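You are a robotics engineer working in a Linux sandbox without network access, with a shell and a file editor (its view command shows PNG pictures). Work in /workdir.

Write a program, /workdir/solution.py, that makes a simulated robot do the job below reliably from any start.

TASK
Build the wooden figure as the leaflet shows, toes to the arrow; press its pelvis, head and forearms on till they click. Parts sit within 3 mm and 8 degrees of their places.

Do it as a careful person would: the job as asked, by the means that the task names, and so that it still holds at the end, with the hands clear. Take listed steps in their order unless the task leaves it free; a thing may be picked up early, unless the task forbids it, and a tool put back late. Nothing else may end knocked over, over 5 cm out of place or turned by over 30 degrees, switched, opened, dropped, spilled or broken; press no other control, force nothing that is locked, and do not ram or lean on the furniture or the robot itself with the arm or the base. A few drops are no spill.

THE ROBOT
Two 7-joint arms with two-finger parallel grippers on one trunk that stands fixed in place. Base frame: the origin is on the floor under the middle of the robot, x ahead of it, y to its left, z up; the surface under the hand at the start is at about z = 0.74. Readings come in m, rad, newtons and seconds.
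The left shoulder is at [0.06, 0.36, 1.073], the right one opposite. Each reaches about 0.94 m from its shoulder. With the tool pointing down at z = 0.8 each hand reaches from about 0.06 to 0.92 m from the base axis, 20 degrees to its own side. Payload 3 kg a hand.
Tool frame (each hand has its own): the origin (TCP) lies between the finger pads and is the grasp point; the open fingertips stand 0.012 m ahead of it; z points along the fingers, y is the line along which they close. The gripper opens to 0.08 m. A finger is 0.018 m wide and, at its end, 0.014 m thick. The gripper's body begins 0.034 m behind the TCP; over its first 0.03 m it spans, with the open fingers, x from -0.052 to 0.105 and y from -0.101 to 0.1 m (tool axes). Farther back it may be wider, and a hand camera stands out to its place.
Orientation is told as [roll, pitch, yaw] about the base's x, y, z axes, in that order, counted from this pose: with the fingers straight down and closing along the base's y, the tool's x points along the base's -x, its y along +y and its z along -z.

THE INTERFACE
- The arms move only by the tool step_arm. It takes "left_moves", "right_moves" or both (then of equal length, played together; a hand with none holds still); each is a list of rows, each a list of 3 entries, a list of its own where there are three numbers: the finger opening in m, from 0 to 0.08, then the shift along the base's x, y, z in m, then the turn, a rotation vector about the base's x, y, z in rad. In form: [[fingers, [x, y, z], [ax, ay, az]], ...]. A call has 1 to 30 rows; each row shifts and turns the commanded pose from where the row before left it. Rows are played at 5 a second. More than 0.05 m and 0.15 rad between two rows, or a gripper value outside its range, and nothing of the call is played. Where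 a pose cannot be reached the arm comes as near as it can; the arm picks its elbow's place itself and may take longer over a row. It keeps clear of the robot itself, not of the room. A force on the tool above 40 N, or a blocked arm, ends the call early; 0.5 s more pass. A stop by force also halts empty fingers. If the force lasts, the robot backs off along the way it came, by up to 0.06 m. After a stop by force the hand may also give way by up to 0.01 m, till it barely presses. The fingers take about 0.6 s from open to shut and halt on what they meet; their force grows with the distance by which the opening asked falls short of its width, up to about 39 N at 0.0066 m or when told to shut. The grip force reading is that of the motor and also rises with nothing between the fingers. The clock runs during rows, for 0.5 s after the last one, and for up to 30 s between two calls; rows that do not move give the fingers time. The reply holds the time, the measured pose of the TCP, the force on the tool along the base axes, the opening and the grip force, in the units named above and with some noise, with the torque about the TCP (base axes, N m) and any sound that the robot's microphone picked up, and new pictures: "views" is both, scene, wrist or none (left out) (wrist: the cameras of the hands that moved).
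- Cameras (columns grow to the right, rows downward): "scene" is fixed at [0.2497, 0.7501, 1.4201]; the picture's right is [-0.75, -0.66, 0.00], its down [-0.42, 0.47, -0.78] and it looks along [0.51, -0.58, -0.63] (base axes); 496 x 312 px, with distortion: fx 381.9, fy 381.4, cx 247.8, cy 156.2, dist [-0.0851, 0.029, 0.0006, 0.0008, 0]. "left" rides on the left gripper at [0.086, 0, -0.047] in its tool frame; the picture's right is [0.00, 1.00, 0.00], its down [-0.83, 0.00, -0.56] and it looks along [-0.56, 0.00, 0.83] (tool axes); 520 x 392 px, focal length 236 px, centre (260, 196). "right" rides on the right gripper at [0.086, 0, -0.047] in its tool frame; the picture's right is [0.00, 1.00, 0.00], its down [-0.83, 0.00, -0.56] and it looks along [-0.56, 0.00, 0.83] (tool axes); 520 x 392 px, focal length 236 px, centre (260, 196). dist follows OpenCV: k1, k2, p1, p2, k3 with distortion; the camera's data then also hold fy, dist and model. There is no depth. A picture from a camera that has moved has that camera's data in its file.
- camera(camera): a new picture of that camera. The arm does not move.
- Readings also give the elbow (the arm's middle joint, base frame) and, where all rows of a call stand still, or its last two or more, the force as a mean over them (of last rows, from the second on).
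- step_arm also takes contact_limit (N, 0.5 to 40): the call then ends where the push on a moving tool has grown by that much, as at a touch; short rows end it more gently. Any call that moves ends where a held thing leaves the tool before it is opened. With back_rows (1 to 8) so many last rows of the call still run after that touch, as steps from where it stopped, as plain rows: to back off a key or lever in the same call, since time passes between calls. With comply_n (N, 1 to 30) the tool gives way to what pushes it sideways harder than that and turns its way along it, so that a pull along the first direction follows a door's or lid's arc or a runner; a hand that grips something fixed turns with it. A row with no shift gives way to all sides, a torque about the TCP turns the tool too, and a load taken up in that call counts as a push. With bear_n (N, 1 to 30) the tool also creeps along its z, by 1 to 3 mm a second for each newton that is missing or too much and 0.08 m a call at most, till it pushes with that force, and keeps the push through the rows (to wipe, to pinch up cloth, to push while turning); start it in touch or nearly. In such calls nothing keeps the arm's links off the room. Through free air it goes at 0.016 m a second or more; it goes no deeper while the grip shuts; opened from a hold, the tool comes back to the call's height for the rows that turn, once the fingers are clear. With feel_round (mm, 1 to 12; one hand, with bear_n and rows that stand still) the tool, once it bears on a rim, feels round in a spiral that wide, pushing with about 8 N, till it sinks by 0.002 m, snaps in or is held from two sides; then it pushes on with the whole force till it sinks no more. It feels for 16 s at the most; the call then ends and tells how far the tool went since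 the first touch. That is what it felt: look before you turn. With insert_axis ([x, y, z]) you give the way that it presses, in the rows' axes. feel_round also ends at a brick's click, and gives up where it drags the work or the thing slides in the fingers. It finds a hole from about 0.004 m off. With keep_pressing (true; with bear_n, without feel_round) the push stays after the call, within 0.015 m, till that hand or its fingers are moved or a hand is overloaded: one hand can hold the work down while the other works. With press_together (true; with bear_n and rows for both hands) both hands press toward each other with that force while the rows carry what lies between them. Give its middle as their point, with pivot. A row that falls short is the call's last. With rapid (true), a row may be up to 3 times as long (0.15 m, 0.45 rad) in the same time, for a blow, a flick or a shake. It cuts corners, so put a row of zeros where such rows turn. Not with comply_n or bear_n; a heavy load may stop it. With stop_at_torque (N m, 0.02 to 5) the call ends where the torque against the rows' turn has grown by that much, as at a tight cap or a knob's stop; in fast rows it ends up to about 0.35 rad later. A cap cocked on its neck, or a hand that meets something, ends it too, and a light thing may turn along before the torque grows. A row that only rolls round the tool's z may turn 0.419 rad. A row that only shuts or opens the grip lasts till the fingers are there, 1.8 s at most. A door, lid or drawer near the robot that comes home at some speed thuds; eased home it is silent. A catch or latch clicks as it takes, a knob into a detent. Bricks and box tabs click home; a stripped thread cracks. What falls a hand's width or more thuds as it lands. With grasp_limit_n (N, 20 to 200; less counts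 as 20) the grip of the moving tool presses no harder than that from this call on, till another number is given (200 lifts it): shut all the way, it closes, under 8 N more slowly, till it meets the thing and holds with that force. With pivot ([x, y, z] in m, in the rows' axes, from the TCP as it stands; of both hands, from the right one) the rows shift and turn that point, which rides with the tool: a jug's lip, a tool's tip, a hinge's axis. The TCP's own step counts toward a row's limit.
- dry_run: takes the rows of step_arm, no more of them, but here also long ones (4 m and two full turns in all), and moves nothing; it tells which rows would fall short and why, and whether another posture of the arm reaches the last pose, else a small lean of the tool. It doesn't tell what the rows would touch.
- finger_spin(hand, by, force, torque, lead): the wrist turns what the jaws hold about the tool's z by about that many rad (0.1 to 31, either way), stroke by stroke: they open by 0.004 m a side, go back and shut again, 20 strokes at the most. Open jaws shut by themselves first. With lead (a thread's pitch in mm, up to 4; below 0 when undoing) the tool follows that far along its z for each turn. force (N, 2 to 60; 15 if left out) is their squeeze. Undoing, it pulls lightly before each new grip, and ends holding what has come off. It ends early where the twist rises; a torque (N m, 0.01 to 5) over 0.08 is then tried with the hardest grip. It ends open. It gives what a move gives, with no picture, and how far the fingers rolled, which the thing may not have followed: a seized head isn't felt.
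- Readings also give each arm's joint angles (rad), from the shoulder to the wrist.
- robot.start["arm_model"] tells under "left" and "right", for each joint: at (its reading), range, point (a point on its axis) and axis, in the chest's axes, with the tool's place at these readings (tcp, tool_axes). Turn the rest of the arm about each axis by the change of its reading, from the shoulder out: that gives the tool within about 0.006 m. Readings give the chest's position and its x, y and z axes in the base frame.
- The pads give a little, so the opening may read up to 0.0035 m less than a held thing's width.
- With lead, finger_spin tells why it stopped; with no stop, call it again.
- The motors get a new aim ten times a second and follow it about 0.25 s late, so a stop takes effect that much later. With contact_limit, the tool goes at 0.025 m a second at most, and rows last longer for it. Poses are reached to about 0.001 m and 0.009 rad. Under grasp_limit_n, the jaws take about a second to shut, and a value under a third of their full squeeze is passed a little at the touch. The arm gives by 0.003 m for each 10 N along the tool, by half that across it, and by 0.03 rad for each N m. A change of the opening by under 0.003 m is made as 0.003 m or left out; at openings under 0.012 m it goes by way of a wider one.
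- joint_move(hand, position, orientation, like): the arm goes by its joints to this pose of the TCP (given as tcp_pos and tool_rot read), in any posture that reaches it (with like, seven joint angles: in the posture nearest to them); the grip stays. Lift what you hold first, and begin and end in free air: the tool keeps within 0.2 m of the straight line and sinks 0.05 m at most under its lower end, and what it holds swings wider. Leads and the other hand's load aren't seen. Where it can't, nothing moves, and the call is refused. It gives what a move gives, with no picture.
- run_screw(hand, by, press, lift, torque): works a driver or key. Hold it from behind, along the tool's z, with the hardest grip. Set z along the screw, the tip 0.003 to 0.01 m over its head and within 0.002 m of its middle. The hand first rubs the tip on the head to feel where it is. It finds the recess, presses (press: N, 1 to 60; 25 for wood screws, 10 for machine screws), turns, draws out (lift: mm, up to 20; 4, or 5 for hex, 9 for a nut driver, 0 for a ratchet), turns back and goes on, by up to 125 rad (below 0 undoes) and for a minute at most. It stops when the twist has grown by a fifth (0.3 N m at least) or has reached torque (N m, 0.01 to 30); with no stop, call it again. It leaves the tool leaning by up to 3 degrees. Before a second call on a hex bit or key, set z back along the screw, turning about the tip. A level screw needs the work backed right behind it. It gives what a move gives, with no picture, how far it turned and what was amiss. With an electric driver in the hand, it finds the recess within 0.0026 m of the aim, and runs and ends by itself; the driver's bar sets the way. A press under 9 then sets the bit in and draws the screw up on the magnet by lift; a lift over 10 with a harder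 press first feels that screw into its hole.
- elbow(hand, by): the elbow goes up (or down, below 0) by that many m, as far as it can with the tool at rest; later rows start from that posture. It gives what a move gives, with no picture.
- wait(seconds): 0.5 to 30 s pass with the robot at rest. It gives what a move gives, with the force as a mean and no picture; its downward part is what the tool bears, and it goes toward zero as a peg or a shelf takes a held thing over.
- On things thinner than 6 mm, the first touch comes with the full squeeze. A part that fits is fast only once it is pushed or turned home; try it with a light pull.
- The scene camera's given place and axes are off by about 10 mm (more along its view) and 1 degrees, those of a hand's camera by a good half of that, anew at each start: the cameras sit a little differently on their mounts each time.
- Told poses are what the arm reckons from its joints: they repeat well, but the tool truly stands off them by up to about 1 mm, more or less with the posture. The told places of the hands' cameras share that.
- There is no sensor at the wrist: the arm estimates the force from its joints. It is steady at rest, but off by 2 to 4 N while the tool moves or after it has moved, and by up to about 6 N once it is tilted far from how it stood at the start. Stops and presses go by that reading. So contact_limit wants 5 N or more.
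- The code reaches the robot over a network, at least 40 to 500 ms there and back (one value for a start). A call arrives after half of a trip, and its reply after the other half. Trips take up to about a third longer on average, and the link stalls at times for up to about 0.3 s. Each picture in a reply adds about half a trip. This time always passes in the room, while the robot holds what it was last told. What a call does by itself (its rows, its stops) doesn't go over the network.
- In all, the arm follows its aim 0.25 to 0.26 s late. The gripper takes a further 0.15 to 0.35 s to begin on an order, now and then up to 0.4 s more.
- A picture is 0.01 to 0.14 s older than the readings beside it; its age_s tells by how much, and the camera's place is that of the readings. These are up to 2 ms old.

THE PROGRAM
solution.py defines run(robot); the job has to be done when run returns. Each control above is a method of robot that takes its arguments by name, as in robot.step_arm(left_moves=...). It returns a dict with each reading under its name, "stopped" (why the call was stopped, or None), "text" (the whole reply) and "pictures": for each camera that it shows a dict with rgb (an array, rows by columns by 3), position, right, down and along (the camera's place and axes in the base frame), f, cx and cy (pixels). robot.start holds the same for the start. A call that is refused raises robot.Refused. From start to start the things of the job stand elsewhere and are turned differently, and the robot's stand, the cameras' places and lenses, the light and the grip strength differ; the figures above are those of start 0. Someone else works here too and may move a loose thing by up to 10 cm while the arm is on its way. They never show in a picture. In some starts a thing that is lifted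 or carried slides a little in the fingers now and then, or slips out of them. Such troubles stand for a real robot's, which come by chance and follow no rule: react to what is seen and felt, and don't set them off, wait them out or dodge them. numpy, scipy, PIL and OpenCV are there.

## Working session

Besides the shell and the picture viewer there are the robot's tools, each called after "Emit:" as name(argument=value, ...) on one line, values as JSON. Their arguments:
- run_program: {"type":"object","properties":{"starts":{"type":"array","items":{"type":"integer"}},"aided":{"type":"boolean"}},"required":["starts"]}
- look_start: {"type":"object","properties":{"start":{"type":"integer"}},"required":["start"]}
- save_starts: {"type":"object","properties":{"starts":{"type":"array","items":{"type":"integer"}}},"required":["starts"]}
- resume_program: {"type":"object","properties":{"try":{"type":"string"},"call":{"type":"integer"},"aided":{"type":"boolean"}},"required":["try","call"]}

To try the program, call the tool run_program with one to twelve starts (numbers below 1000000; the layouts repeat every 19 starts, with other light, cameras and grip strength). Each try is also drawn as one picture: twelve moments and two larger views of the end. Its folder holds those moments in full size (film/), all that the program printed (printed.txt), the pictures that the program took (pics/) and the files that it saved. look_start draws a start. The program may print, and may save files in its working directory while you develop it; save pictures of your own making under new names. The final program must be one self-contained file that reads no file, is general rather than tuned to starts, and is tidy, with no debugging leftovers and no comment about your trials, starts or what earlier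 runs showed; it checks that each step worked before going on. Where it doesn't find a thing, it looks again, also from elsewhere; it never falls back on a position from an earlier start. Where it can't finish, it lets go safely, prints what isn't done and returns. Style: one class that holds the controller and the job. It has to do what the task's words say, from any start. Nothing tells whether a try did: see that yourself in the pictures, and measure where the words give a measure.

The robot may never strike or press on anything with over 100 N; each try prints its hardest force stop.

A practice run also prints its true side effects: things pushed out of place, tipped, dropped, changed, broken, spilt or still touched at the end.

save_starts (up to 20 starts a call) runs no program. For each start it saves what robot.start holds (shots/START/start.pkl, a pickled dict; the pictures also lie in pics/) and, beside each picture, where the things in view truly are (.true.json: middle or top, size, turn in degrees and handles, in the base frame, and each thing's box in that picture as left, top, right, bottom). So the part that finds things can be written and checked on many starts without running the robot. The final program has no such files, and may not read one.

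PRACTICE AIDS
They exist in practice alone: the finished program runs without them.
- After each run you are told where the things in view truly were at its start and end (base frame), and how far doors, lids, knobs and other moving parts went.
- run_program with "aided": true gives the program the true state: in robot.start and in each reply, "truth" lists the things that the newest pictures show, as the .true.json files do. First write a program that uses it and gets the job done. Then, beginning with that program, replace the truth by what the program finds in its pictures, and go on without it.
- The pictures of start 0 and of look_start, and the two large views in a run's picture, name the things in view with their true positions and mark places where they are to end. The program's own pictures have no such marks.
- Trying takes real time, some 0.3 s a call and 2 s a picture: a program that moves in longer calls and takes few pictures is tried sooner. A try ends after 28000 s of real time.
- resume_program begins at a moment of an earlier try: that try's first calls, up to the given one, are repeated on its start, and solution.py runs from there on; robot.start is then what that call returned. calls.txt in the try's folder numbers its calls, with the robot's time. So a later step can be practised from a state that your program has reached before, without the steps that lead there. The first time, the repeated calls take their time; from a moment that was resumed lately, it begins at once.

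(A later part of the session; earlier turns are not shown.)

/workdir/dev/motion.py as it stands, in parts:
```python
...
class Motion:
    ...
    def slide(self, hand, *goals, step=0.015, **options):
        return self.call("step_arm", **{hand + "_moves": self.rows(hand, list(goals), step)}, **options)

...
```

```bash
cd /workdir; cat > dev/s.sh <<'E'
#!/bin/bash
# s.sh RUNPREFIX : mishaps per run
for d in /workdir/runs/$1*; do echo "## $(basename $d)"; awk '/^== step/{st=$3} /^c[0-9]+ grip/{g=$1" "$3" "$4} /STUCK|leant|refused|left the tool|pop|Error|stock missing \[.[a-z]/{sub(/^ +/,""); print "s" st, "[" g "]", $0}' $d/out.txt | sed 's/!! STUCK//; s/  */ /g; s/refused joint_move//' | cut -c1-${2:-170} | uniq -c -w 60 | sed 's/^ *//' | head -${3:-25}; done
E
chmod +x dev/s.sh; dev/s.sh 023 200
```

```text
## 023_start62
1 s1 [c96 foot left] the foot lies otherwise than it seemed @ grip
1 s13 [c324 pelvis right]  it found no way there; nothing moved from [0.17, 0.8, -0.07, 1.57, 0.45, 0.72, 1.66] like [0.09, -0.19, -0.01, 1.96, -1.84, 0.84, 0.73]
1 s13 [c324 pelvis right] the pelvis doesn't go on its pin @ thread
1 s17 [c485 neck right] the fingers met something on their way to the neck @ grip
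1 s17 [c492 neck right] the fingers met something on their way to the neck @ grip
## 023_start65
1 s7 [c188 knee left] the knee doesn't go on its pin @ thread
1 s13 [c337 pelvis right] the pelvis doesn't go on its pin @ thread
1 s17 [c476 neck right] c486 joint_move lim=None stopped : the held thing left the tool; the commanded pose is now the ['heard: thud'] r F[-0.1 1.5 -0.9] p[ 641.2 -126.5 1109.1]
1 s17 [c476 neck right] the arm was stopped on its way @ route
## 023_start67
1 s13 [c258 pelvis right] the pelvis doesn't go on its pin @ thread
1 s13 [c258 pelvis right]  it found no way there; nothing moved from [0.76, 0.0, 0.06, 2.41, -2.3, 1.25, -0.52] like [-0.09, 0.18, 0.07, 2.55, 0.05, 0.34, -3.21]
1 s13 [c338 pelvis right]  it found no way there; nothing moved from [-0.08, 0.34, 0.12, 2.47, -0.08, 0.34, -3.03] like [-0.01, -0.2, 0.01, 2.07, -1.57, 1.29, -1.14]
1 s13 [c338 pelvis right] the pelvis doesn't go on its pin @ thread
1 s13 [c415 pelvis right] the pelvis doesn't go on its pin @ thread
## 023_start69
1 s13 [c292 pelvis right]  it found no way there; nothing moved from [0.0, -0.19, 0.05, 2.01, -0.85, 1.0, -1.78] like [1.09, 0.41, -0.04, 2.29, -2.05, 1.49, -3.5]
1 s13 [c292 pelvis right] the pelvis doesn't go on its pin @ thread
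2 s13 [c292 pelvis right]  it found no way there; nothing moved from [1.0, 0.3, -0.22, 2.21, -2.23, 1.24, -3.52] like [0.11, -0.2, 0.0, 1.99, -0.93, 1.31, -2.23]
1 s13 [c375 pelvis left] the pelvis doesn't go on its pin @ thread
4 s16 [c493 chest right]  it found no way there; nothing moved from [0.26, 0.98, 0.1, 1.38, -0.85, 0.18, -2.26] like [0.23, 0.16, 0.06, 1.76, 0.74, 1.13, 1.56]
11 s21 [c570 upper arm]  it found no way there; nothing moved from [0.13, 1.19, 0.06, 0.94, 0.73, 0.86, 1.54] like [0.09, -0.06, 0.01, 1.86, -0.49, 0.89, -1.52]
```

```bash
cd /workdir; for r in 67 69 62 65; do echo "## $r"; sed -n '/step 13/,/step 14/p' runs/023_start$r/out.txt | awk '/^c[0-9]+ grip/{print; n=0} / see pelvis/{print} /grip pelvis d/{l=$0} /carrier base/{b=$0} /lim=9|snap/{if(n++<2){print l; print b; print}}' | sed 's/ step_arm//; s/  */ /g' | cut -c1-150 | head -17; done
```

```text
## 67
c258 grip pelvis right at[ 684.7 -221.4 767.7] tilt1 w52+16 cost0.6
 v105 see pelvis d[-0.7 1.3 0.9] sh0.95/368 err[-0.7 2.4 3.1] tilt101/101 yaw-147/-147
 v109 grip pelvis d[ 1.4 -0.4 0.3] a[-0.1 0.4 -0.5] sh0.79/155 err[-2.1 0.3 3.2] tilt1/0 yaw91/91
 v109 carrier base d[-0.2 0.1 1.5] a[-0. 0. -0.] sh0.76/25 err[0.6 1.1 0.8] tilt0/0 yaw-89/-89
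 c274 lim=9 row 10 : changed by as much as was asked; the commanded pose now lies [] r F[-0.7 0.5 1.6] p[602.5 1.1 940.1]
 v113 grip pelvis d[ 1.5 -0.5 0.4] a[ 0.1 0.7 -0.4] sh0.76/156 err[-2. 0.2 3.1] tilt1/0 yaw91/92
 v113 carrier base d[-0.1 -0.1 0.7] a[-0. 0. 0.1] sh0.76/25 err[0.5 1.1 1.5] tilt0/0 yaw-89/-89
 c281 lim=9 row 10 : changed by as much as was asked; the commanded pose now lies [] r F[0.3 0.1 1.7] p[602.6 1.2 939.9]
c338 grip pelvis right at[ 520.8 -329.8 759. ] tilt1 w52+16 cost0.4
 v145 see pelvis d[-1.9 0.2 -3.1] sh0.93/375 err[1.9 0.5 2.2] tilt96/96 yaw90/90
 v149 grip pelvis d[1. 0.5 0.1] a[-2.1 -0.6 -0.2] sh0.68/147 err[-1.4 0.8 3.2] tilt0/0 yaw89/88
 v149 carrier base d[-0.2 0.2 0.1] a[-0. 0. 0.] sh0.62/26 err[0.2 1.1 1.4] tilt0/0 yaw-89/-89
 c352 lim=9 row 12 : changed by as much as was asked; the commanded pose now lies [] r F[-1.3 0.5 1.2] p[601.4 0.4 939. ]
 v153 grip pelvis d[1.3 0.3 0.1] a[-2.3 -0.7 -0.1] sh0.71/149 err[-1. 0.6 3.3] tilt1/1 yaw88/88
 v153 carrier base d[ 0. -0.5 0.1] a[-0. 0. -0.1] sh0.58/26 err[0.3 0.7 1.4] tilt0/0 yaw-89/-89
 c359 lim=9 row 12 : changed by as much as was asked; the commanded pose now lies [] r F[-0.9 0.9 1.8] p[601.3 0.3 938.8]
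c415 grip pelvis right at[ 520.7 -331.9 758.2] tilt1 w52+16 cost0.3
## 69
c292 grip pelvis right at[ 726.4 -485.4 758.4] tilt1 w52+16 cost1.5
 v117 see pelvis d[-2. 1. 1.4] sh0.88/390 err[-0.8 -0.9 2.6] tilt97/96 yaw111/112
 v121 grip pelvis d[-0.1 0.3 0. ] a[ 1.8 -0.3 3.6] sh0.71/99 err[-1.7 -1.8 0.1] tilt4/2 yaw88/88
 v121 carrier base d[0. 0. 0.] a[0. 0. 0.] sh0.00/0 err[-0.5 0.1 -2.1] tilt0/0 yaw-91/-90
 c310 lim=9 row 11 : changed by as much as was asked; the commanded pose now lies [] r F[-4.3 0.4 -0.6] p[603.2 0.8 934.6]
 v125 grip pelvis d[ 0.4 -0.1 -0. ] a[-1.5 -0.1 -0.5] sh0.41/101 err[-2.6 -1.1 6.4] tilt1/3 yaw91/87
 v125 carrier base d[0. 0. 0.] a[0. 0. 0.] sh0.00/0 err[-0.5 0.1 -2.1] tilt0/0 yaw-91/-90
 c317 lim=9 row 7 : changed by as much as was asked; the commanded pose now lies [] r F[-3.2 -0.9 -0.5] p[602.5 1.2 941.7]
c375 grip pelvis left at[549.5 155.9 761.7] tilt1 w52+16 cost0.5
 v157 see pelvis d[-1. 3.9 -3.2] sh0.85/363 err[-0.4 1.8 1.2] tilt96/96 yaw-178/-178
 v161 grip pelvis d[-1. -0.1 -0.2] a[-2.4 0.1 -0.5] sh0.65/148 err[-1.4 0.8 0.9] tilt0/1 yaw88/93
 v161 carrier base d[-0.1 -0. 0.5] a[-0.1 -0. 0.4] sh0.85/26 err[-0.6 0.6 -0.8] tilt0/0 yaw-89/-89
 c390 lim=9 row 10 : changed by as much as was asked; the commanded pose now lies [] l F[-0.1 -1.1 0.9] p[603.5 0.1 938. ]
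 v165 grip pelvis d[-0.8 -0.1 -0.2] a[-1.9 0.1 -0.3] sh0.61/145 err[-1.7 0.9 1. ] tilt0/1 yaw88/93
 v165 carrier base d[-0.1 -0.1 -0.2] a[-0. -0. 0.1] sh0.77/22 err[-0.7 0.6 -1. ] tilt0/0 yaw-89/-89
 c397 lim=9 row 9 : changed by as much as was asked; the commanded pose now lies [] l F[-0.8 -1. 0.5] p[603.8 -0. 937.8]
c453 grip pelvis left at[540.2 171.1 757.5] tilt0 w52+16 cost0.4
## 62
c324 grip pelvis right at[ 763.5 -270.7 765.7] tilt15 w52+16 cost1.7
 v127 see pelvis d[ 1.1 -0. 2. ] sh0.90/392 err[0.3 0.4 3.3] tilt97/97 yaw163/163
 v131 grip pelvis d[ 0.7 -0.3 0.4] a[0.7 0.1 0.5] sh0.58/186 err[-2.9 -1. 2.3] tilt1/0 yaw90/90
 v131 carrier base d[0. 0.2 1.3] a[-0. 0.1 0.6] sh0.83/41 err[ 0.9 -0.1 0.2] tilt0/0 yaw-90/-90
 c340 lim=9 row 9 : changed by as much as was asked; the commanded pose now lies [] r F[ 1.2 -3.1 4.6] p[596.2 -10.7 936.1]
 v135 grip pelvis d[ 0.8 -0.3 0.4] a[1.5 0.1 0.7] sh0.56/187 err[-2.4 -0.6 2. ] tilt0/1 yaw92/91
 v135 carrier base d[-0.6 0.1 0.6] a[-0. 0.1 -0.3] sh0.91/43 err[0.4 0.1 0.8] tilt0/0 yaw-90/-90
 c347 lim=9 row 9 : changed by as much as was asked; the commanded pose now lies [] r F[ 0.4 -2.5 4.6] p[596.1 -9.7 935.8]
c404 grip pelvis left at[520.5 135.9 765.1] tilt13 w52+16 cost1.0
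 v167 see pelvis d[-2.1 1.3 -6.6] sh0.92/365 err[0.4 0.6 0.8] tilt95/96 yaw90/89
 v171 grip pelvis d[-0.1 -0.2 -0.1] a[-0.5 -0. -0.1] sh0.58/143 err[-1.9 0.7 0.1] tilt0/2 yaw89/95
 v171 carrier base d[ 0.1 -0.1 -0.4] a[-0. 0. 0.3] sh0.86/14 err[-0.6 0.7 -0.2] tilt0/0 yaw-90/-90
 c420 lim=9 row 12 : changed by as much as was asked; the commanded pose now lies [] l F[0.6 1.6 2.2] p[603.6 -9.4 937.3]
 v175 grip pelvis d[-0.1 0. -0.1] a[ 0.5 -0.1 0. ] sh0.55/143 err[-2. 0.3 0.1] tilt0/2 yaw90/95
 v175 carrier base d[-0.2 0.2 0.2] a[-0. -0. -0.7] sh0.77/13 err[-0.9 0.9 0. ] tilt0/0 yaw-91/-90
 c427 lim=9 row 12 : changed by as much as was asked; the commanded pose now lies [] l F[0.4 2.2 2.1] p[603.7 -9.5 937.4]
## 65
c337 grip pelvis right at[ 632.5 -195.1 764.2] tilt1 w52+16 cost0.5
 v143 see pelvis d[-0.7 1.4 0.8] sh0.85/368 err[-0.1 1.1 3.1] tilt99/99 yaw-163/-163
 v147 grip pelvis d[0.7 0.1 0.1] a[ 0.9 0.1 -1.2] sh0.66/156 err[-2.3 0.2 2.8] tilt1/2 yaw91/91
 v147 carrier base d[-0.7 0.3 0.6] a[-0. 0. 0.4] sh0.77/22 err[-0.4 -0. 0.6] tilt0/0 yaw-89/-90
 c353 lim=9 row 9 : changed by as much as was asked; the commanded pose now lies [] r F[ 3.3 -0.6 3.3] p[601.5 31.2 939.8]
 v151 grip pelvis d[0.6 0.2 0.1] a[ 1.1 -0.2 -1.1] sh0.67/159 err[-2.1 -0.5 2.5] tilt1/2 yaw92/91
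 v151 carrier base d[-0.5 -0.2 0.5] a[-0. 0. 0.7] sh0.91/22 err[-0.9 -0.2 1. ] tilt0/0 yaw-88/-90
 c360 lim=9 row 11 : changed by as much as was asked; the commanded pose now lies [] r F[ 3.7 -1. 3.1] p[600.9 31.1 939.1]
c416 grip pelvis left at[519.7 209.5 758.1] tilt1 w52+16 cost0.5
 v183 see pelvis d[-1.1 -0. -4.4] sh0.94/358 err[ 1.5 -0.5 1.4] tilt96/96 yaw92/92
 v188 grip pelvis d[-0.8 -0.2 -0.2] a[-1.8 -0.2 -1.5] sh0.43/122 err[0.3 1.1 1.4] tilt1/1 yaw88/90
 v187 carrier base d[ 0.5 -0. -0.5] a[ 0. 0. -1.1] sh0.53/15 err[ 0.2 -0.6 0.1] tilt0/0 yaw-90/-90
 c436 lim=22 None ['heard: snap'] l F[-1.5 -0.3 5.2] p[603.1 31.1 924.2]
```

```bash
cd /workdir; ls; ls dev; wc -l dev/*.py
```

```text
dev
geo.py
lab
pics
runs
scenes
shots
solution.py
start0
v
__pycache__
c2.py
cal.py
cal0.pkl
cal5.pkl
cal6.pkl
collect.py
data.py
diag.py
find.py
harness.py
job.py
kin.py
label.py
label2.py
m1.py
m2.py
m3.py
m4.py
map.py
motion.py
net.pkl
net.py
net0.pkl
net1.pkl
o.sh
offall.sh
offline.py
refine.py
s.sh
sh2.py
shapes.py
show.py
sight.py
sub.py
t1.py
t10.py
t2.py
t3.py
t4.py
t5.py
t6.py
t7.py
t8.py
t9.py
train.py
vision.py
vw.py
x.py
x2.py
x3.py
     9 dev/c2.py
    71 dev/cal.py
    46 dev/collect.py
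    51 dev/data.py
    26 dev/diag.py
   213 dev/find.py
   114 dev/harness.py
   588 dev/job.py
    91 dev/kin.py
    77 dev/label.py
    29 dev/label2.py
    22 dev/m1.py
    29 dev/m2.py
     7 dev/m3.py
    13 dev/m4.py
    16 dev/map.py
   272 dev/motion.py
     4 dev/net.py
    68 dev/offline.py
    43 dev/refine.py
     7 dev/sh2.py
   135 dev/shapes.py
    13 dev/show.py
   207 dev/sight.py
     4 dev/sub.py
    13 dev/t1.py
    18 dev/t10.py
    17 dev/t2.py
     6 dev/t3.py
     9 dev/t4.py
    32 dev/t5.py
    16 dev/t6.py
    21 dev/t7.py
    25 dev/t8.py
     8 dev/t9.py
    94 dev/train.py
   236 dev/vision.py
    21 dev/vw.py
    20 dev/x.py
     5 dev/x2.py
    16 dev/x3.py
  2712 total
```

```bash
cd /workdir/dev; cat kin.py shapes.py motion.py
```

```text
import numpy as np
from scipy.spatial.transform import Rotation

X, Y, Z = np.eye(3)
TOOL_DOWN = np.diag([-1.0, 1.0, -1.0])
REST = np.array([0.0, 0.0, 0.0, 2.1, 0.0, 1.2, -0.8])


def unit(v):
    return np.asarray(v, float) / (np.linalg.norm(v, axis=-1, keepdims=True) + 1e-12)


def pose(position=(0, 0, 0), rotation=np.eye(3)):
    T = np.eye(4)
    T[:3, :3], T[:3, 3] = rotation, position
    return T


def turn(axis, angle):
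    return pose(rotation=Rotation.from_rotvec(np.multiply(axis, angle)).as_matrix())


def frame(position, z, x):
    """The pose at position with the given z axis and its x axis as near to x as it can be."""
    z = unit(z)
    y = unit(np.cross(z, x))
    return pose(position, np.column_stack([np.cross(y, z), y, z]))


def inv(T):
    return np.linalg.inv(T)


def apply(T, points):
    return np.asarray(points, float) @ T[:3, :3].T + T[:3, 3]


def arm_from(start, hand):
    model = start["arm_model"][hand]
    chest = pose(start["chest position"], Rotation.from_matrix(np.transpose(start["chest axes"])).as_matrix())
    axes = unit(np.array(model["axis"]) @ chest[:3, :3].T)
    cross = np.array([np.cross(np.eye(3), a) for a in axes])
    tool = chest @ pose(model["tcp"], Rotation.from_matrix(np.transpose(model["tool_axes"])).as_matrix())
    return dict(at=np.array(model["at"]), range=np.array(model["range"]), axes=axes, cross=cross,
                points=apply(chest, model["point"]), tool=tool)


def forward(arm, q):
    """Joint places, joint axes and tool poses for rows of joint angles."""
    angle = (q - arm["at"])[..., None, None]
    step = np.zeros(q.shape + (4, 4))
    step[..., :3, :3] = np.eye(3) + np.sin(angle) * arm["cross"] + (1 - np.cos(angle)) * (arm["cross"] @ arm["cross"])
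    step[..., :3, 3] = arm["points"] - (step[..., :3, :3] @ arm["points"][..., None])[..., 0]
    step[..., 3, 3] = 1
    for j in range(1, 7):
        step[:, j] = step[:, j - 1] @ step[:, j]
    points = (step[..., :3, :3] @ arm["points"][..., None])[..., 0] + step[..., :3, 3]
    return points, (step[..., :3, :3] @ arm["axes"][..., None])[..., 0], step[:, 6] @ arm["tool"]


def settle(arm, goals, q, steps, margin=0.15, pull=0.15):
    """Damped least squares from q to the goal poses; gives the joint angles and which goals were met."""
    low, high = arm["range"][:, 0] + margin, arm["range"][:, 1] - margin
    low[3] = 0.53
    stiffness = np.array([0.3, 0.3, 1.0, 0.0, 0.3, 0.1, 0.1])
    for k in range(steps + 1):
        points, axes, tool = forward(arm, q)
        twist = Rotation.from_matrix(goals[:, :3, :3] @ tool[:, :3, :3].transpose(0, 2, 1)).as_rotvec()
        error = np.concatenate([goals[:, :3, 3] - tool[:, :3, 3], 0.25 * twist], 1)
        if k == steps:
            return q, np.linalg.norm(error, axis=1) < 0.0015
        J = np.concatenate([np.cross(axes, tool[:, None, :3, 3] - points), 0.25 * axes], 2).transpose(0, 2, 1)
        J = J * np.where((q <= low) | (q >= high), 0.2, 1.0)[:, None]
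        wish = (stiffness * (REST - q) + 3 * (np.maximum(low + 0.3 - q, 0) - np.maximum(q - high + 0.3, 0)))
        wish = wish * (pull if k < steps - 4 else 0.0)
        need = error - (J @ wish[..., None])[..., 0]
        dq = wish + (J.transpose(0, 2, 1) @ np.linalg.solve(J @ J.transpose(0, 2, 1) + 1e-4 * np.eye(6), need[..., None]))[..., 0]
        q = np.clip(q + dq / np.maximum(1, abs(dq).max(1, keepdims=True) / 0.5), low, high)


def postures(arm, goals):
    """For each goal, several joint solutions (rows) and their costs, infinite where there is none."""
    seeds = [(q5, q6, q7) for q5, q6 in ((0, 0.9), (1.9, 1.0), (-1.9, 1.0), (0, 2.5)) for q7 in (-2.3, 0.7)]
    q = np.tile(REST, (len(goals), len(seeds), 1))
    q[..., 4:] = seeds
    out = goals[:, :3, 3] - 0.2 * goals[:, :3, 2] - arm["points"][0]
    q[..., 0] = arm["axes"][0, 2] * np.arctan2(out[:, 1], out[:, 0])[:, None]
    q, met = settle(arm, np.repeat(goals, len(seeds), 0), q.reshape(-1, 7), 26)
    slack = np.minimum(q - arm["range"][:, 0], arm["range"][:, 1] - q).min(1)
    cost = 0.6 * q[:, 2] ** 2 + 0.1 * q[:, 4] ** 2 + 4 * np.maximum(0.45 - slack, 0) + np.maximum(1.2 - q[:, 3], 0)
    return q.reshape(len(goals), -1, 7), np.where(met, cost, np.inf).reshape(len(goals), -1)
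from kin import *
from scipy.spatial import ConvexHull
from types import SimpleNamespace

TABLE = 0.74
BOARD = TABLE + 0.008
NOTHING, WOOD, HOLE, STEEL, DISC, PRINT = range(6)
ARM_SLOPE = np.radians(40)


def lathe(profile, depth=1.0, power=2.0, corners=20):
    """Corners of a body along z from (height, half width) pairs; depth and power make it oval or boxy."""
    a = np.arange(corners) * 2 * np.pi / corners
    ring = np.column_stack([np.cos(a), np.sin(a)])
    ring = np.sign(ring) * abs(ring) ** (2 / power) * [1, depth]
    return np.vstack([np.column_stack([ring * r, np.full(corners, z)]) for z, r in profile])


def ball(centre, radius, low=-1.0, high=1.0):
    a = np.linspace(np.arcsin(low), np.arcsin(high), 8)
    return lathe(zip(radius * np.sin(a), radius * np.cos(a) + 0.01)) * 1.01 + centre


def block(xs, ys, zs):
    return np.array([(x, y, z) for x in xs for y in ys for z in zs], float)


def mouth(z, radius, x=0.0):
    return HOLE, lathe([(z - 0.1, radius), (z + 0.1, radius)], corners=16) + [x, 0, 0]


def pin(low, high, radius):
    return lathe([(low, radius), (high - radius, radius), (high - 0.3 * radius, 0.75 * radius), (high, 0.3 * radius)], corners=10)


def shoulder(side):
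    """The frame of a shoulder pin on the chest, in mm."""
    return frame([29 * side, 0, 41], [np.cos(ARM_SLOPE) * side, 0, np.sin(ARM_SLOPE)], [side, 0, -1])


def convex(material, corners):
    """A convex piece from points in mm."""
    hull = ConvexHull(corners / 1000)
    corners = hull.points[hull.vertices]
    centre = (corners.min(0) + corners.max(0)) / 2
    cones = hull.points[hull.simplices] - centre
    inside = centre + np.average(cones.sum(1) / 4, 0, abs(np.linalg.det(cones)))
    return SimpleNamespace(material=material, corners=corners, faces=np.unique(hull.equations.round(6), axis=0),
                           inside=inside, volume=hull.volume,
                           centre=centre, radius=np.linalg.norm(corners - centre, axis=1).max())


def skin_of(piece, step):
    """Points spread over a piece's surface."""
    grid = block(*[np.linspace(a, b, int((b - a) / step) + 2) for a, b in zip(piece.corners.min(0), piece.corners.max(0))])
    depth = grid @ piece.faces[:, :3].T + piece.faces[:, 3]
    return (grid - depth.max(1, keepdims=True) * piece.faces[depth.argmax(1), :3])[abs(depth.max(1)) < step / 2]


def shape(*pieces):
    pieces = [convex(*piece) for piece in pieces]
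    skin = [skin_of(piece, 0.008 if piece.material == DISC else 0.004) for piece in pieces if piece.material not in (HOLE, PRINT)]
    wood = [piece for piece in pieces if piece.material in (WOOD, DISC)]
    middle = np.average([piece.inside for piece in wood], 0, [piece.volume for piece in wood])
    return SimpleNamespace(pieces=pieces, skin=np.vstack(skin), middle=middle, volume=sum(piece.volume for piece in wood))


def tube(profile, hole):
    return shape((WOOD, lathe(profile)), mouth(0, hole), mouth(profile[-1][0], hole))


FOOTPRINT = np.vstack([lathe([(22, 7), (22.3, 7)]) + [x, y, 0] for x in (-5, 5) for y in (7, -32)])
SHAPES = {
    "base": shape((DISC, lathe([(0, 68), (20, 68), (22, 66)], corners=40)),
                  (PRINT, FOOTPRINT + [14, 0, 0]), (PRINT, FOOTPRINT - [14, 0, 0]),
                  (PRINT, np.vstack([block([-7.5, 7.5], [-43], [22, 22.3]), block([0], [-56], [22, 22.3])])),
                  (STEEL, pin(22, 184, 2) + [14, 0, 0]), (STEEL, pin(22, 184, 2) - [14, 0, 0])),
    "foot": shape((WOOD, block([-9, 9], [-7, 10], [0, 15])),
                  (WOOD, np.vstack([block([-9, 9], [-7], [0, 15]), block([-10, 10], [-27], [0, 8.5]),
                                    block([-5.5, 5.5], [-35], [0, 6.2])])), mouth(0, 3.3), mouth(15, 3.3)),
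    "shin": tube([(0, 6), (3, 7.1), (27, 8.9), (40, 10), (50, 9.7), (55, 8.8), (58, 7.5)], 3.3),
    "knee": shape((WOOD, ball([0, 0, 7], 9, -7 / 9, 7 / 9)), mouth(0, 3.3), mouth(14, 3.3)),
    "thigh": tube([(0, 7), (3, 8.4), (15, 9.8), (27, 11.1), (40, 12), (48, 12), (54, 10.7), (58, 7.7)], 3.3),
    "pelvis": shape((WOOD, lathe([(0, 23), (4, 25.3), (10, 26), (19, 25.3), (27, 22.8), (32, 19.6)], 0.558, 2.6, 28)),
                    (STEEL, block([-2.5, 2.5], [-2.5, 2.5], [32, 127])), mouth(0, 3.3, 14), mouth(0, 3.3, -14)),
    "waist": shape((WOOD, ball([0, 0, 8.5], 13, -8.5 / 13, 8.5 / 13)), mouth(0, 4.9), mouth(17, 4.9)),
    "chest": shape((WOOD, lathe([(0, 18.8), (10, 22.3), (20, 24.5), (32, 26.2), (42, 26), (50, 23)], 0.61, 2.5, 28)),
                   *[(WOOD, ball(shoulder(side)[:3, 3], 9.5)) for side in (1, -1)],
                   *[(STEEL, apply(shoulder(side), pin(9, 27.5, 2.3))) for side in (1, -1)],
                   *[(HOLE, block([-3.8, 3.8], [-3.8, 3.8], [z - 0.1, z + 0.1])) for z in (0, 50)]),
    "neck": tube([(0, 7.3), (1.5, 8.5), (10.5, 8.5), (12, 7.3)], 4.9),
    "head": shape((WOOD, lathe([(0, 8.3), (5, 10.9), (12, 13.2), (19, 14.4), (25, 14.5), (31, 13.4), (36, 10.9), (39.5, 6.2),
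                                (41, 1.5)])), mouth(0, 4.9)),
    "upper arm": shape((WOOD, lathe([(0, 7.2), (3, 8.3), (10, 9), (25, 8.3), (42, 6.8)])), (WOOD, ball([0, 0, 45.8], 7, -0.8, 0.72)),
                       (STEEL, pin(50.8, 61, 2)), mouth(0, 3.3)),
    "forearm": shape((WOOD, lathe([(0, 5.6), (3, 7.1), (10, 7.6), (38, 5.2)])), (WOOD, ball([0, 0, 41.2], 5)),
                     (WOOD, ball([0, 0, 0], 1) * [8.4, 4.2, 14.6] + [0, 0, 56.3]), mouth(0, 3)),
}
ROD_ROOM = [convex(WOOD, lathe([(22, 8), (120, 8)]) + [x, 0, 0]) for x in (14, -14)]
STOCK = ["base", "pelvis", "waist", "chest", "neck", "head"] + 2 * ["foot", "shin", "knee", "thigh", "upper arm", "forearm"]


def pierce(piece, T, origin, rays):
    """How far along each ray the piece at pose T is met; infinite where it is missed."""
    origin, rays = apply(inv(T), origin), rays @ T[:3, :3]
    depth = np.full(len(rays), np.inf)
    near = np.linalg.norm(np.cross(piece.centre - origin, unit(rays)), axis=1) < piece.radius
    if near.any():
        slope = rays[near] @ piece.faces[:, :3].T + 1e-12
        reach = -(piece.faces[:, :3] @ origin + piece.faces[:, 3]) / slope
        enter, leave = np.where(slope < 0, reach, 0).max(1), np.where(slope > 0, reach, np.inf).min(1)
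        depth[near] = np.where(enter < leave, enter, np.inf)
    return depth


def gripper_boxes(opening):
    """Boxes (low and high corner, tool frame) around the gripper; the first four are the fingers."""
    w = opening * 500
    fingers = [[(-9, w, -10), (9, w + 15, 12)], [(-11, w + 2, -34), (11, w + 27, -10)]]
    fingers += [[(a[0], -b[1], a[2]), (b[0], -a[1], b[2])] for a, b in fingers]
    body = [[(-21, -102, -100), (21, 102, -34)], [(-53, -17, -100), (0, 17, -44)], [(0, -9, -105), (90, 9, -55)],
            [(64, -16, -70), (107, 16, -33)], [(-48, -48, -200), (48, 48, -95)], [(-25, -102, -145), (25, 102, -95)]]
    return np.array(fingers + body) / 1000


def box_distance(boxes, points):
    """Distance of each point from the nearest of the boxes."""
    points = points.astype(np.float32)[..., None, :]
    gap = np.maximum(np.maximum(boxes[:, 0].astype(np.float32) - points, points - boxes[:, 1].astype(np.float32)), 0)
    return np.sqrt(np.einsum("...i,...i", gap, gap).min(-1))


def board_distance(boards, points):
    """How far points lie beside the nearest board; below zero over it."""
    return np.min([(abs(apply(inv(T), points)[..., :2]) - half).max(-1) for T, half in boards], 0, initial=1.0)
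from shapes import *
from scipy.spatial import cKDTree
from scipy.sparse.csgraph import dijkstra
import itertools

HANDS = {"left": 1, "right": -1}
OPEN = 0.08
WALL_GAP = 0.02
MOUNT = frame([0.086, 0, -0.047], [-0.56, 0, 0.83], Y)


class Stuck(Exception):
    """A step could not be done as planned."""


def euler(R):
    """Roll, pitch and yaw of a tool orientation, as the robot tells them."""
    R = R @ TOOL_DOWN
    roll = np.arctan2(R[2, 1], R[2, 2])
    R = R @ turn(X, -roll)[:3, :3]
    return [roll, np.arctan2(-R[2, 0], R[2, 2]), np.arctan2(-R[0, 1], R[1, 1])]


def shifted(T, by):
    return pose(T[:3, 3] + by, T[:3, :3])


def gap(A, B):
    """The shift and the turn, in base axes, that lead from pose A to pose B."""
    return B[:3, 3] - A[:3, 3], Rotation.from_matrix(B[:3, :3] @ A[:3, :3].T).as_rotvec()


def aimed(eye, at, heading):
    """The tool pose that puts its camera at eye, looking at a point, with the fingers toward heading."""
    along = unit(np.subtract(at, eye))
    return frame(eye, along, np.cross(heading, along)) @ inv(MOUNT)


def arm_balls(arm, q):
    """Centres and radii of balls around the forearm, the wrist and (the last five) the gripper."""
    points, axes, tool = forward(arm, q)
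    elbow, wrist = points[:, 3], points[:, 4]
    along, inward = arm["axes"][0, 2] * axes[:, 4], arm["axes"][0, 2] * axes[:, 5]
    forearm = [(0, -0.005, 0.058), (0, 0.04, 0.06), (0, 0.085, 0.06), (0.06, 0.08, 0.055), (0.12, 0.06, 0.06), (0.18, 0.035, 0.065),
               (0.24, 0.005, 0.066), (0.31, 0, 0.068)]
    balls = [(wrist - back * along + aside * inward, radius) for back, aside, radius in forearm]
    balls += [(elbow + side * 0.06 * axes[:, 3], 0.075) for side in (1, -1)]
    local = [((0, 0, -0.2), 0.055), ((0, 0, -0.25), 0.05), ((0, 0, -0.01), 0.035), ((0, 0, -0.09), 0.06),
             ((0, 0.07, -0.08), 0.055), ((0, -0.07, -0.08), 0.055), ((0.08, 0, -0.055), 0.035)]
    balls += [(tool[:, :3, 3] + tool[:, :3, :3] @ centre, radius) for centre, radius in local]
    return np.stack([centre for centre, _ in balls], 1), np.array([radius for _, radius in balls]), tool


def other(hand):
    return "right" if hand == "left" else "left"


def backed(T, by):
    """A tool pose drawn back along the fingers."""
    return T @ pose([0, 0, -by])


class Motion:
    def __init__(self, robot):
        self.robot = robot
        self.state = dict(robot.start)
        self.clicks = 0
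        self.arms = {hand: arm_from(robot.start, hand) for hand in HANDS}
        self.opening = {hand: OPEN for hand in HANDS}
        self.held = {hand: None for hand in HANDS}
        self.trail = {hand: [self.joints(hand)] for hand in HANDS}
        self.parking = {}
        for hand, side in HANDS.items():
            q, cost = postures(self.arms[hand], frame([0.34, 0.38 * side, 1.14], -Z, -X)[None])
            self.parking[hand] = q[0, cost.argmin()]
        self.random = np.random.default_rng(0)
        self.way_out = {hand: None for hand in HANDS}
        self.parts = [SimpleNamespace(number=k, kind=kind, T=None, mounted=kind == "base") for k, kind in enumerate(STOCK)]
        self.base, self.boards = self.parts[0], []
        self.mount_error = {hand: np.zeros(6) for hand in HANDS}
        self.fixtures = block(np.arange(0.3, 1.0, 0.02), np.arange(-0.6, 0.7, 0.02), [TABLE + 0.19])
        self.fixtures[(self.fixtures[:, 0] > 0.75) & (self.fixtures[:, 1] > -0.05), 2] = TABLE + 0.25
        self.front, self.back, self.end = 0.3, 1.0, -0.52

    # ---- moving ----

    def call(self, control, **arguments):
        reply = getattr(self.robot, control)(**arguments)
        self.state.update(reply)
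        heard = " ".join(line for line in reply["text"].splitlines() if line.startswith("heard"))
        self.clicks += heard.count("snap") + heard.count("click") - heard.count("pop")
        return reply

    def tool(self, hand):
        rotation = Rotation.from_euler("xyz", self.state[hand + "_tool_rot"]).as_matrix()
        return pose(self.state[hand + "_tcp_pos"], rotation @ TOOL_DOWN)

    def joints(self, hand):
        return np.array(self.state[hand + "_joint angles"])

    def width(self, hand):
        return self.state[hand + "_grip_width"]

    def rows(self, hand, goals, step):
        """Rows that lead the tool from pose to pose in straight lines."""
        rows = []
        for here, goal in zip([self.tool(hand)] + goals, goals):
            shift, twist = gap(here, goal)
            count = min(int(max(np.linalg.norm(shift) / step, np.linalg.norm(twist) / 0.08)) + 1, 29 // len(goals))
            rows += [[self.opening[hand], list(shift / count), list(twist / count)]] * count
        return rows + [[self.opening[hand], [0, 0, 0], [0, 0, 0]]]

    def slide(self, hand, *goals, step=0.015, **options):
        return self.call("step_arm", **{hand + "_moves": self.rows(hand, list(goals), step)}, **options)

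    def fingers(self, hand, opening, rows=3, **options):
        self.opening[hand] = opening
        return self.call("step_arm", **{hand + "_moves": [[opening, [0, 0, 0], [0, 0, 0]]] * rows}, **options)

    def standing(self, *ignored):
        """The parts whose places are known and that are in no hand."""
        return [part for part in self.parts if part.T is not None and part not in ignored + tuple(self.held.values())]

    def obstacles(self, *ignored):
        return np.vstack([self.fixtures] + [apply(part.T, SHAPES[part.kind].skin) for part in self.standing(*ignored)])

    def level(self, points):
        """The height of what lies under points: the table, a board or the figure's base."""
        z = np.where(board_distance(self.boards, points) < 0.002, BOARD, TABLE)
        if self.base in self.standing():
            z = np.where(np.linalg.norm(points[..., :2] - self.base.T[:2, 3], axis=-1) < 0.069, TABLE + 0.022, z)
        return z

    def wall_distance(self, points):
        return np.minimum(self.back - points[..., 0], points[..., 1] - self.end + WALL_GAP)

    def gripper_room(self, tools, opening, points):
        """How far the gripper stays from the points, the table and the walls at each tool pose, up to 3 cm."""
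        tools, boxes = np.array(tools), gripper_boxes(opening)
        corners = np.vstack([block(*box.T) for box in boxes])
        low, high = corners.min(0) - 0.03, corners.max(0) + 0.03
        middle = tools[:, :3, 3] - 0.08 * tools[:, :3, 2]
        points = points[((points > middle.min(0) - 0.19) & (points < middle.max(0) + 0.19)).all(1)]
        room = []
        for T in tools:
            local = (points - T[:3, 3]) @ T[:3, :3]
            local = local[((local > low) & (local < high)).all(1)]
            room.append(box_distance(boxes, local).min(initial=0.03))
        placed = corners @ tools[:, :3, :3].transpose(0, 2, 1) + tools[:, None, :3, 3]
        return np.minimum(room, np.minimum(placed[..., 2] - self.level(placed) + 0.002, self.wall_distance(placed) - 0.005).min(1))

    def arm_room(self, hand, q, tree):
        """How far the arm behind the gripper stays from obstacles, walls and the other arm in each posture."""
        centres, radii, _ = arm_balls(self.arms[hand], q)
        second = other(hand)
        aside = self.joints(second) if self.held[second] else self.parking[second]
        apart = np.linalg.norm(centres[:, :, None] - arm_balls(self.arms[second], aside[None])[0], axis=-1) - radii[:, None] - radii
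        centres, radii = centres[:, :-5], radii[:-5]
        near = np.minimum(tree.query(centres, distance_upper_bound=0.12)[0], self.wall_distance(centres))
        near = np.minimum(near, centres[..., 2] - BOARD)
        return np.minimum((near - radii).min(1), apart.min((1, 2)))

    def room(self, hand, q, space):
        """How far the whole arm stays from everything in each posture; what it holds is also kept over the table."""
        tools, tree = forward(self.arms[hand], q)[2], space.tree
        room = np.minimum(self.arm_room(hand, q, tree), self.gripper_room(tools, self.width(hand), tree.data))
        part = self.held[hand]
        if part:
            skin = apply(part.grip, SHAPES[part.kind].skin[::3]) @ tools[:, :3, :3].transpose(0, 2, 1) + tools[:, None, :3, 3]
            near = np.minimum(tree.query(skin, distance_upper_bound=0.03)[0], skin[..., 2] - BOARD)
            room = np.min([room, near.min(1), self.wall_distance(skin).min(1), tools[:, 0, 3] - self.front + space.overhang], 0)
            if part.kind == "base":
                room[(tools @ part.grip)[:, 2, 2] < 0.96] = -1
        return room

    def reach(self, hand, chains, tree):
        """For each chain of nearby tool poses, the best posture at its first pose and its cost (infinite: none)."""
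        arm, chains = self.arms[hand], np.array(chains)
        q, cost = postures(arm, chains[:, 0])
        cost = cost + 0.05 * abs(q - self.joints(hand)).max(2)
        which = np.nonzero(np.isfinite(cost))
        if len(which[0]):
            following = q[which]
            room = self.arm_room(hand, following, tree)
            fine = room > 0.012
            for k in range(1, chains.shape[1]):
                before = following
                following, met = settle(arm, chains[which[0], k], before, 7, margin=0.08, pull=0.0)
                fine &= met & (abs(following - before).max(1) < 0.7) & (self.arm_room(hand, following, tree) > 0.005)
            cost[which] = np.where(fine, cost[which] + 30 * np.maximum(0.04 - room, 0), np.inf)
        best = cost.argmin(1)
        return q[np.arange(len(q)), best], cost.min(1)

    def waypoints(self, hand, start, goal, scatter):
        """The start, the goal, and raised, withdrawn or earlier postures to go by, strewn wider with scatter."""
        arm, seeds, vias = self.arms[hand], [], []
        for q, T in zip((start, goal), forward(arm, np.array([start, goal]))[2]):
            inward = unit((arm["points"][0] - T[:3, 3]) * [1, 1, 0])
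            for back, rise, draw in [(0.05, 0.02, 0), (0, 0.08, 0), (0.03, 0.16, 0.03), (0.08, 0.05, 0.1), (0, 0.27, 0.12)] * (1 + 2 * scatter):
                vias.append(shifted(backed(T, back), rise * Z + draw * inward + self.random.normal(0, 0.025 * scatter, 3)))
                seeds.append(q + self.random.normal(0, 0.1 * scatter, 7))
        q, met = settle(arm, np.array(vias), np.array(seeds), 12, margin=0.1, pull=0.0)
        hubs = start + self.random.uniform(0, 1, (16, 7)) * (goal - start)
        hubs[:, :4] += self.random.uniform(0.3, 1, (16, 1)) * ([0.0, -0.3, 0.0, 2.0] - hubs[:, :4])
        return np.vstack([start, goal, q[met], hubs, self.parking[hand], *self.trail[hand][-5:]])

    def passable(self, hand, ends, rooms, space):
        """Whether the joints can go straight from one posture to another; rooms tell how tight the two ends are."""
        count = int(np.clip(np.linalg.norm((ends[1] - ends[0]) * [40, 40, 30, 30, 18, 18, 8]), 4, 60))
        q, steps = np.linspace(*ends, count), np.arange(count)
        track = forward(self.arms[hand], q)[2][:, :3, 3]
        swing = np.linalg.norm(track - np.linspace(track[0], track[-1], count), axis=1).max()
        first, last = rooms - 0.2 * abs(rooms)
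        need = np.minimum(first + 0.002 * (steps - 1), last + 0.002 * (steps[::-1] - 1))
        need = np.clip(need, min(0.003, rooms.min() - 0.001), space.margin)
        return (swing < 0.19 and track[:, 2].min() > track[[0, -1], 2].min() - 0.04
                and all((self.room(hand, q[k::3], space) >= need[k::3]).all() for k in range(3)))

    def travel(self, hand, goal, posture=None):
        """Go to a tool pose in free air by the joints, round whatever is in the way; an idle other hand goes aside."""
        if not self.held[other(hand)] and posture is not self.parking[hand]:
            self.park(other(hand))
        tree = cKDTree(self.obstacles())
        if posture is None:
            (posture,), (cost,) = self.reach(hand, [[goal]], tree)
            if not np.isfinite(cost):
                raise Stuck("a pose is out of reach")
        for scatter, margin, overhang in ((0, 0.02, 0.01), (1, 0.015, 0.04), (1, 0.01, 0.1), (2, 0.005, 0.3)):
            if self.route(hand, goal, posture, SimpleNamespace(tree=tree, scatter=scatter, margin=margin, overhang=overhang)):
                return
        raise Stuck("there is no free way")

    def route(self, hand, goal, posture, space):
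        """Look for the shortest free chain of joint moves to a posture and follow it; tells whether there was one."""
        nodes = self.waypoints(hand, self.joints(hand), posture, space.scatter)
        tools, rooms = forward(self.arms[hand], nodes)[2], self.room(hand, nodes, space)
        tools[1] = goal
        length, checked, here = abs(nodes[:, None] - nodes).max(2) + 0.7, set(), 0
        length[2:][rooms[2:] < 0.6 * space.margin] = np.inf
        while here != 1:
            onward, legs = dijkstra(length.T, indices=1, return_predecessors=True)[1], []
            if onward[here] < 0 or len(checked) > 150:
                return False
            while not legs or legs[-1][1] != 1:
                at = legs[-1][1] if legs else here
                legs.append((at, onward[at]))
            unchecked = [leg for leg in legs if leg not in checked]
            if unchecked:
                leg = unchecked[-1]
                checked.add(leg)
                if not self.passable(hand, nodes[list(leg)], rooms[list(leg)], space):
                    length[leg] = np.inf
                continue
            ahead = onward[here]
            try:
                reply = self.call("joint_move", hand=hand, position=list(tools[ahead, :3, 3]),
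                                  orientation=euler(tools[ahead, :3, :3]), like=list(nodes[ahead]))
            except self.robot.Refused:
                length[here, ahead] = np.inf
                continue
            if reply["stopped"]:
                raise Stuck("the arm was stopped on its way")
            self.trail[hand].append(self.joints(hand))
            here = ahead
        return True

    def parked(self, hand):
        return abs(self.joints(hand) - self.parking[hand]).max() < 0.1

    def park(self, hand):
        if not self.parked(hand):
            self.travel(hand, forward(self.arms[hand], self.parking[hand][None])[2][0], self.parking[hand])
```

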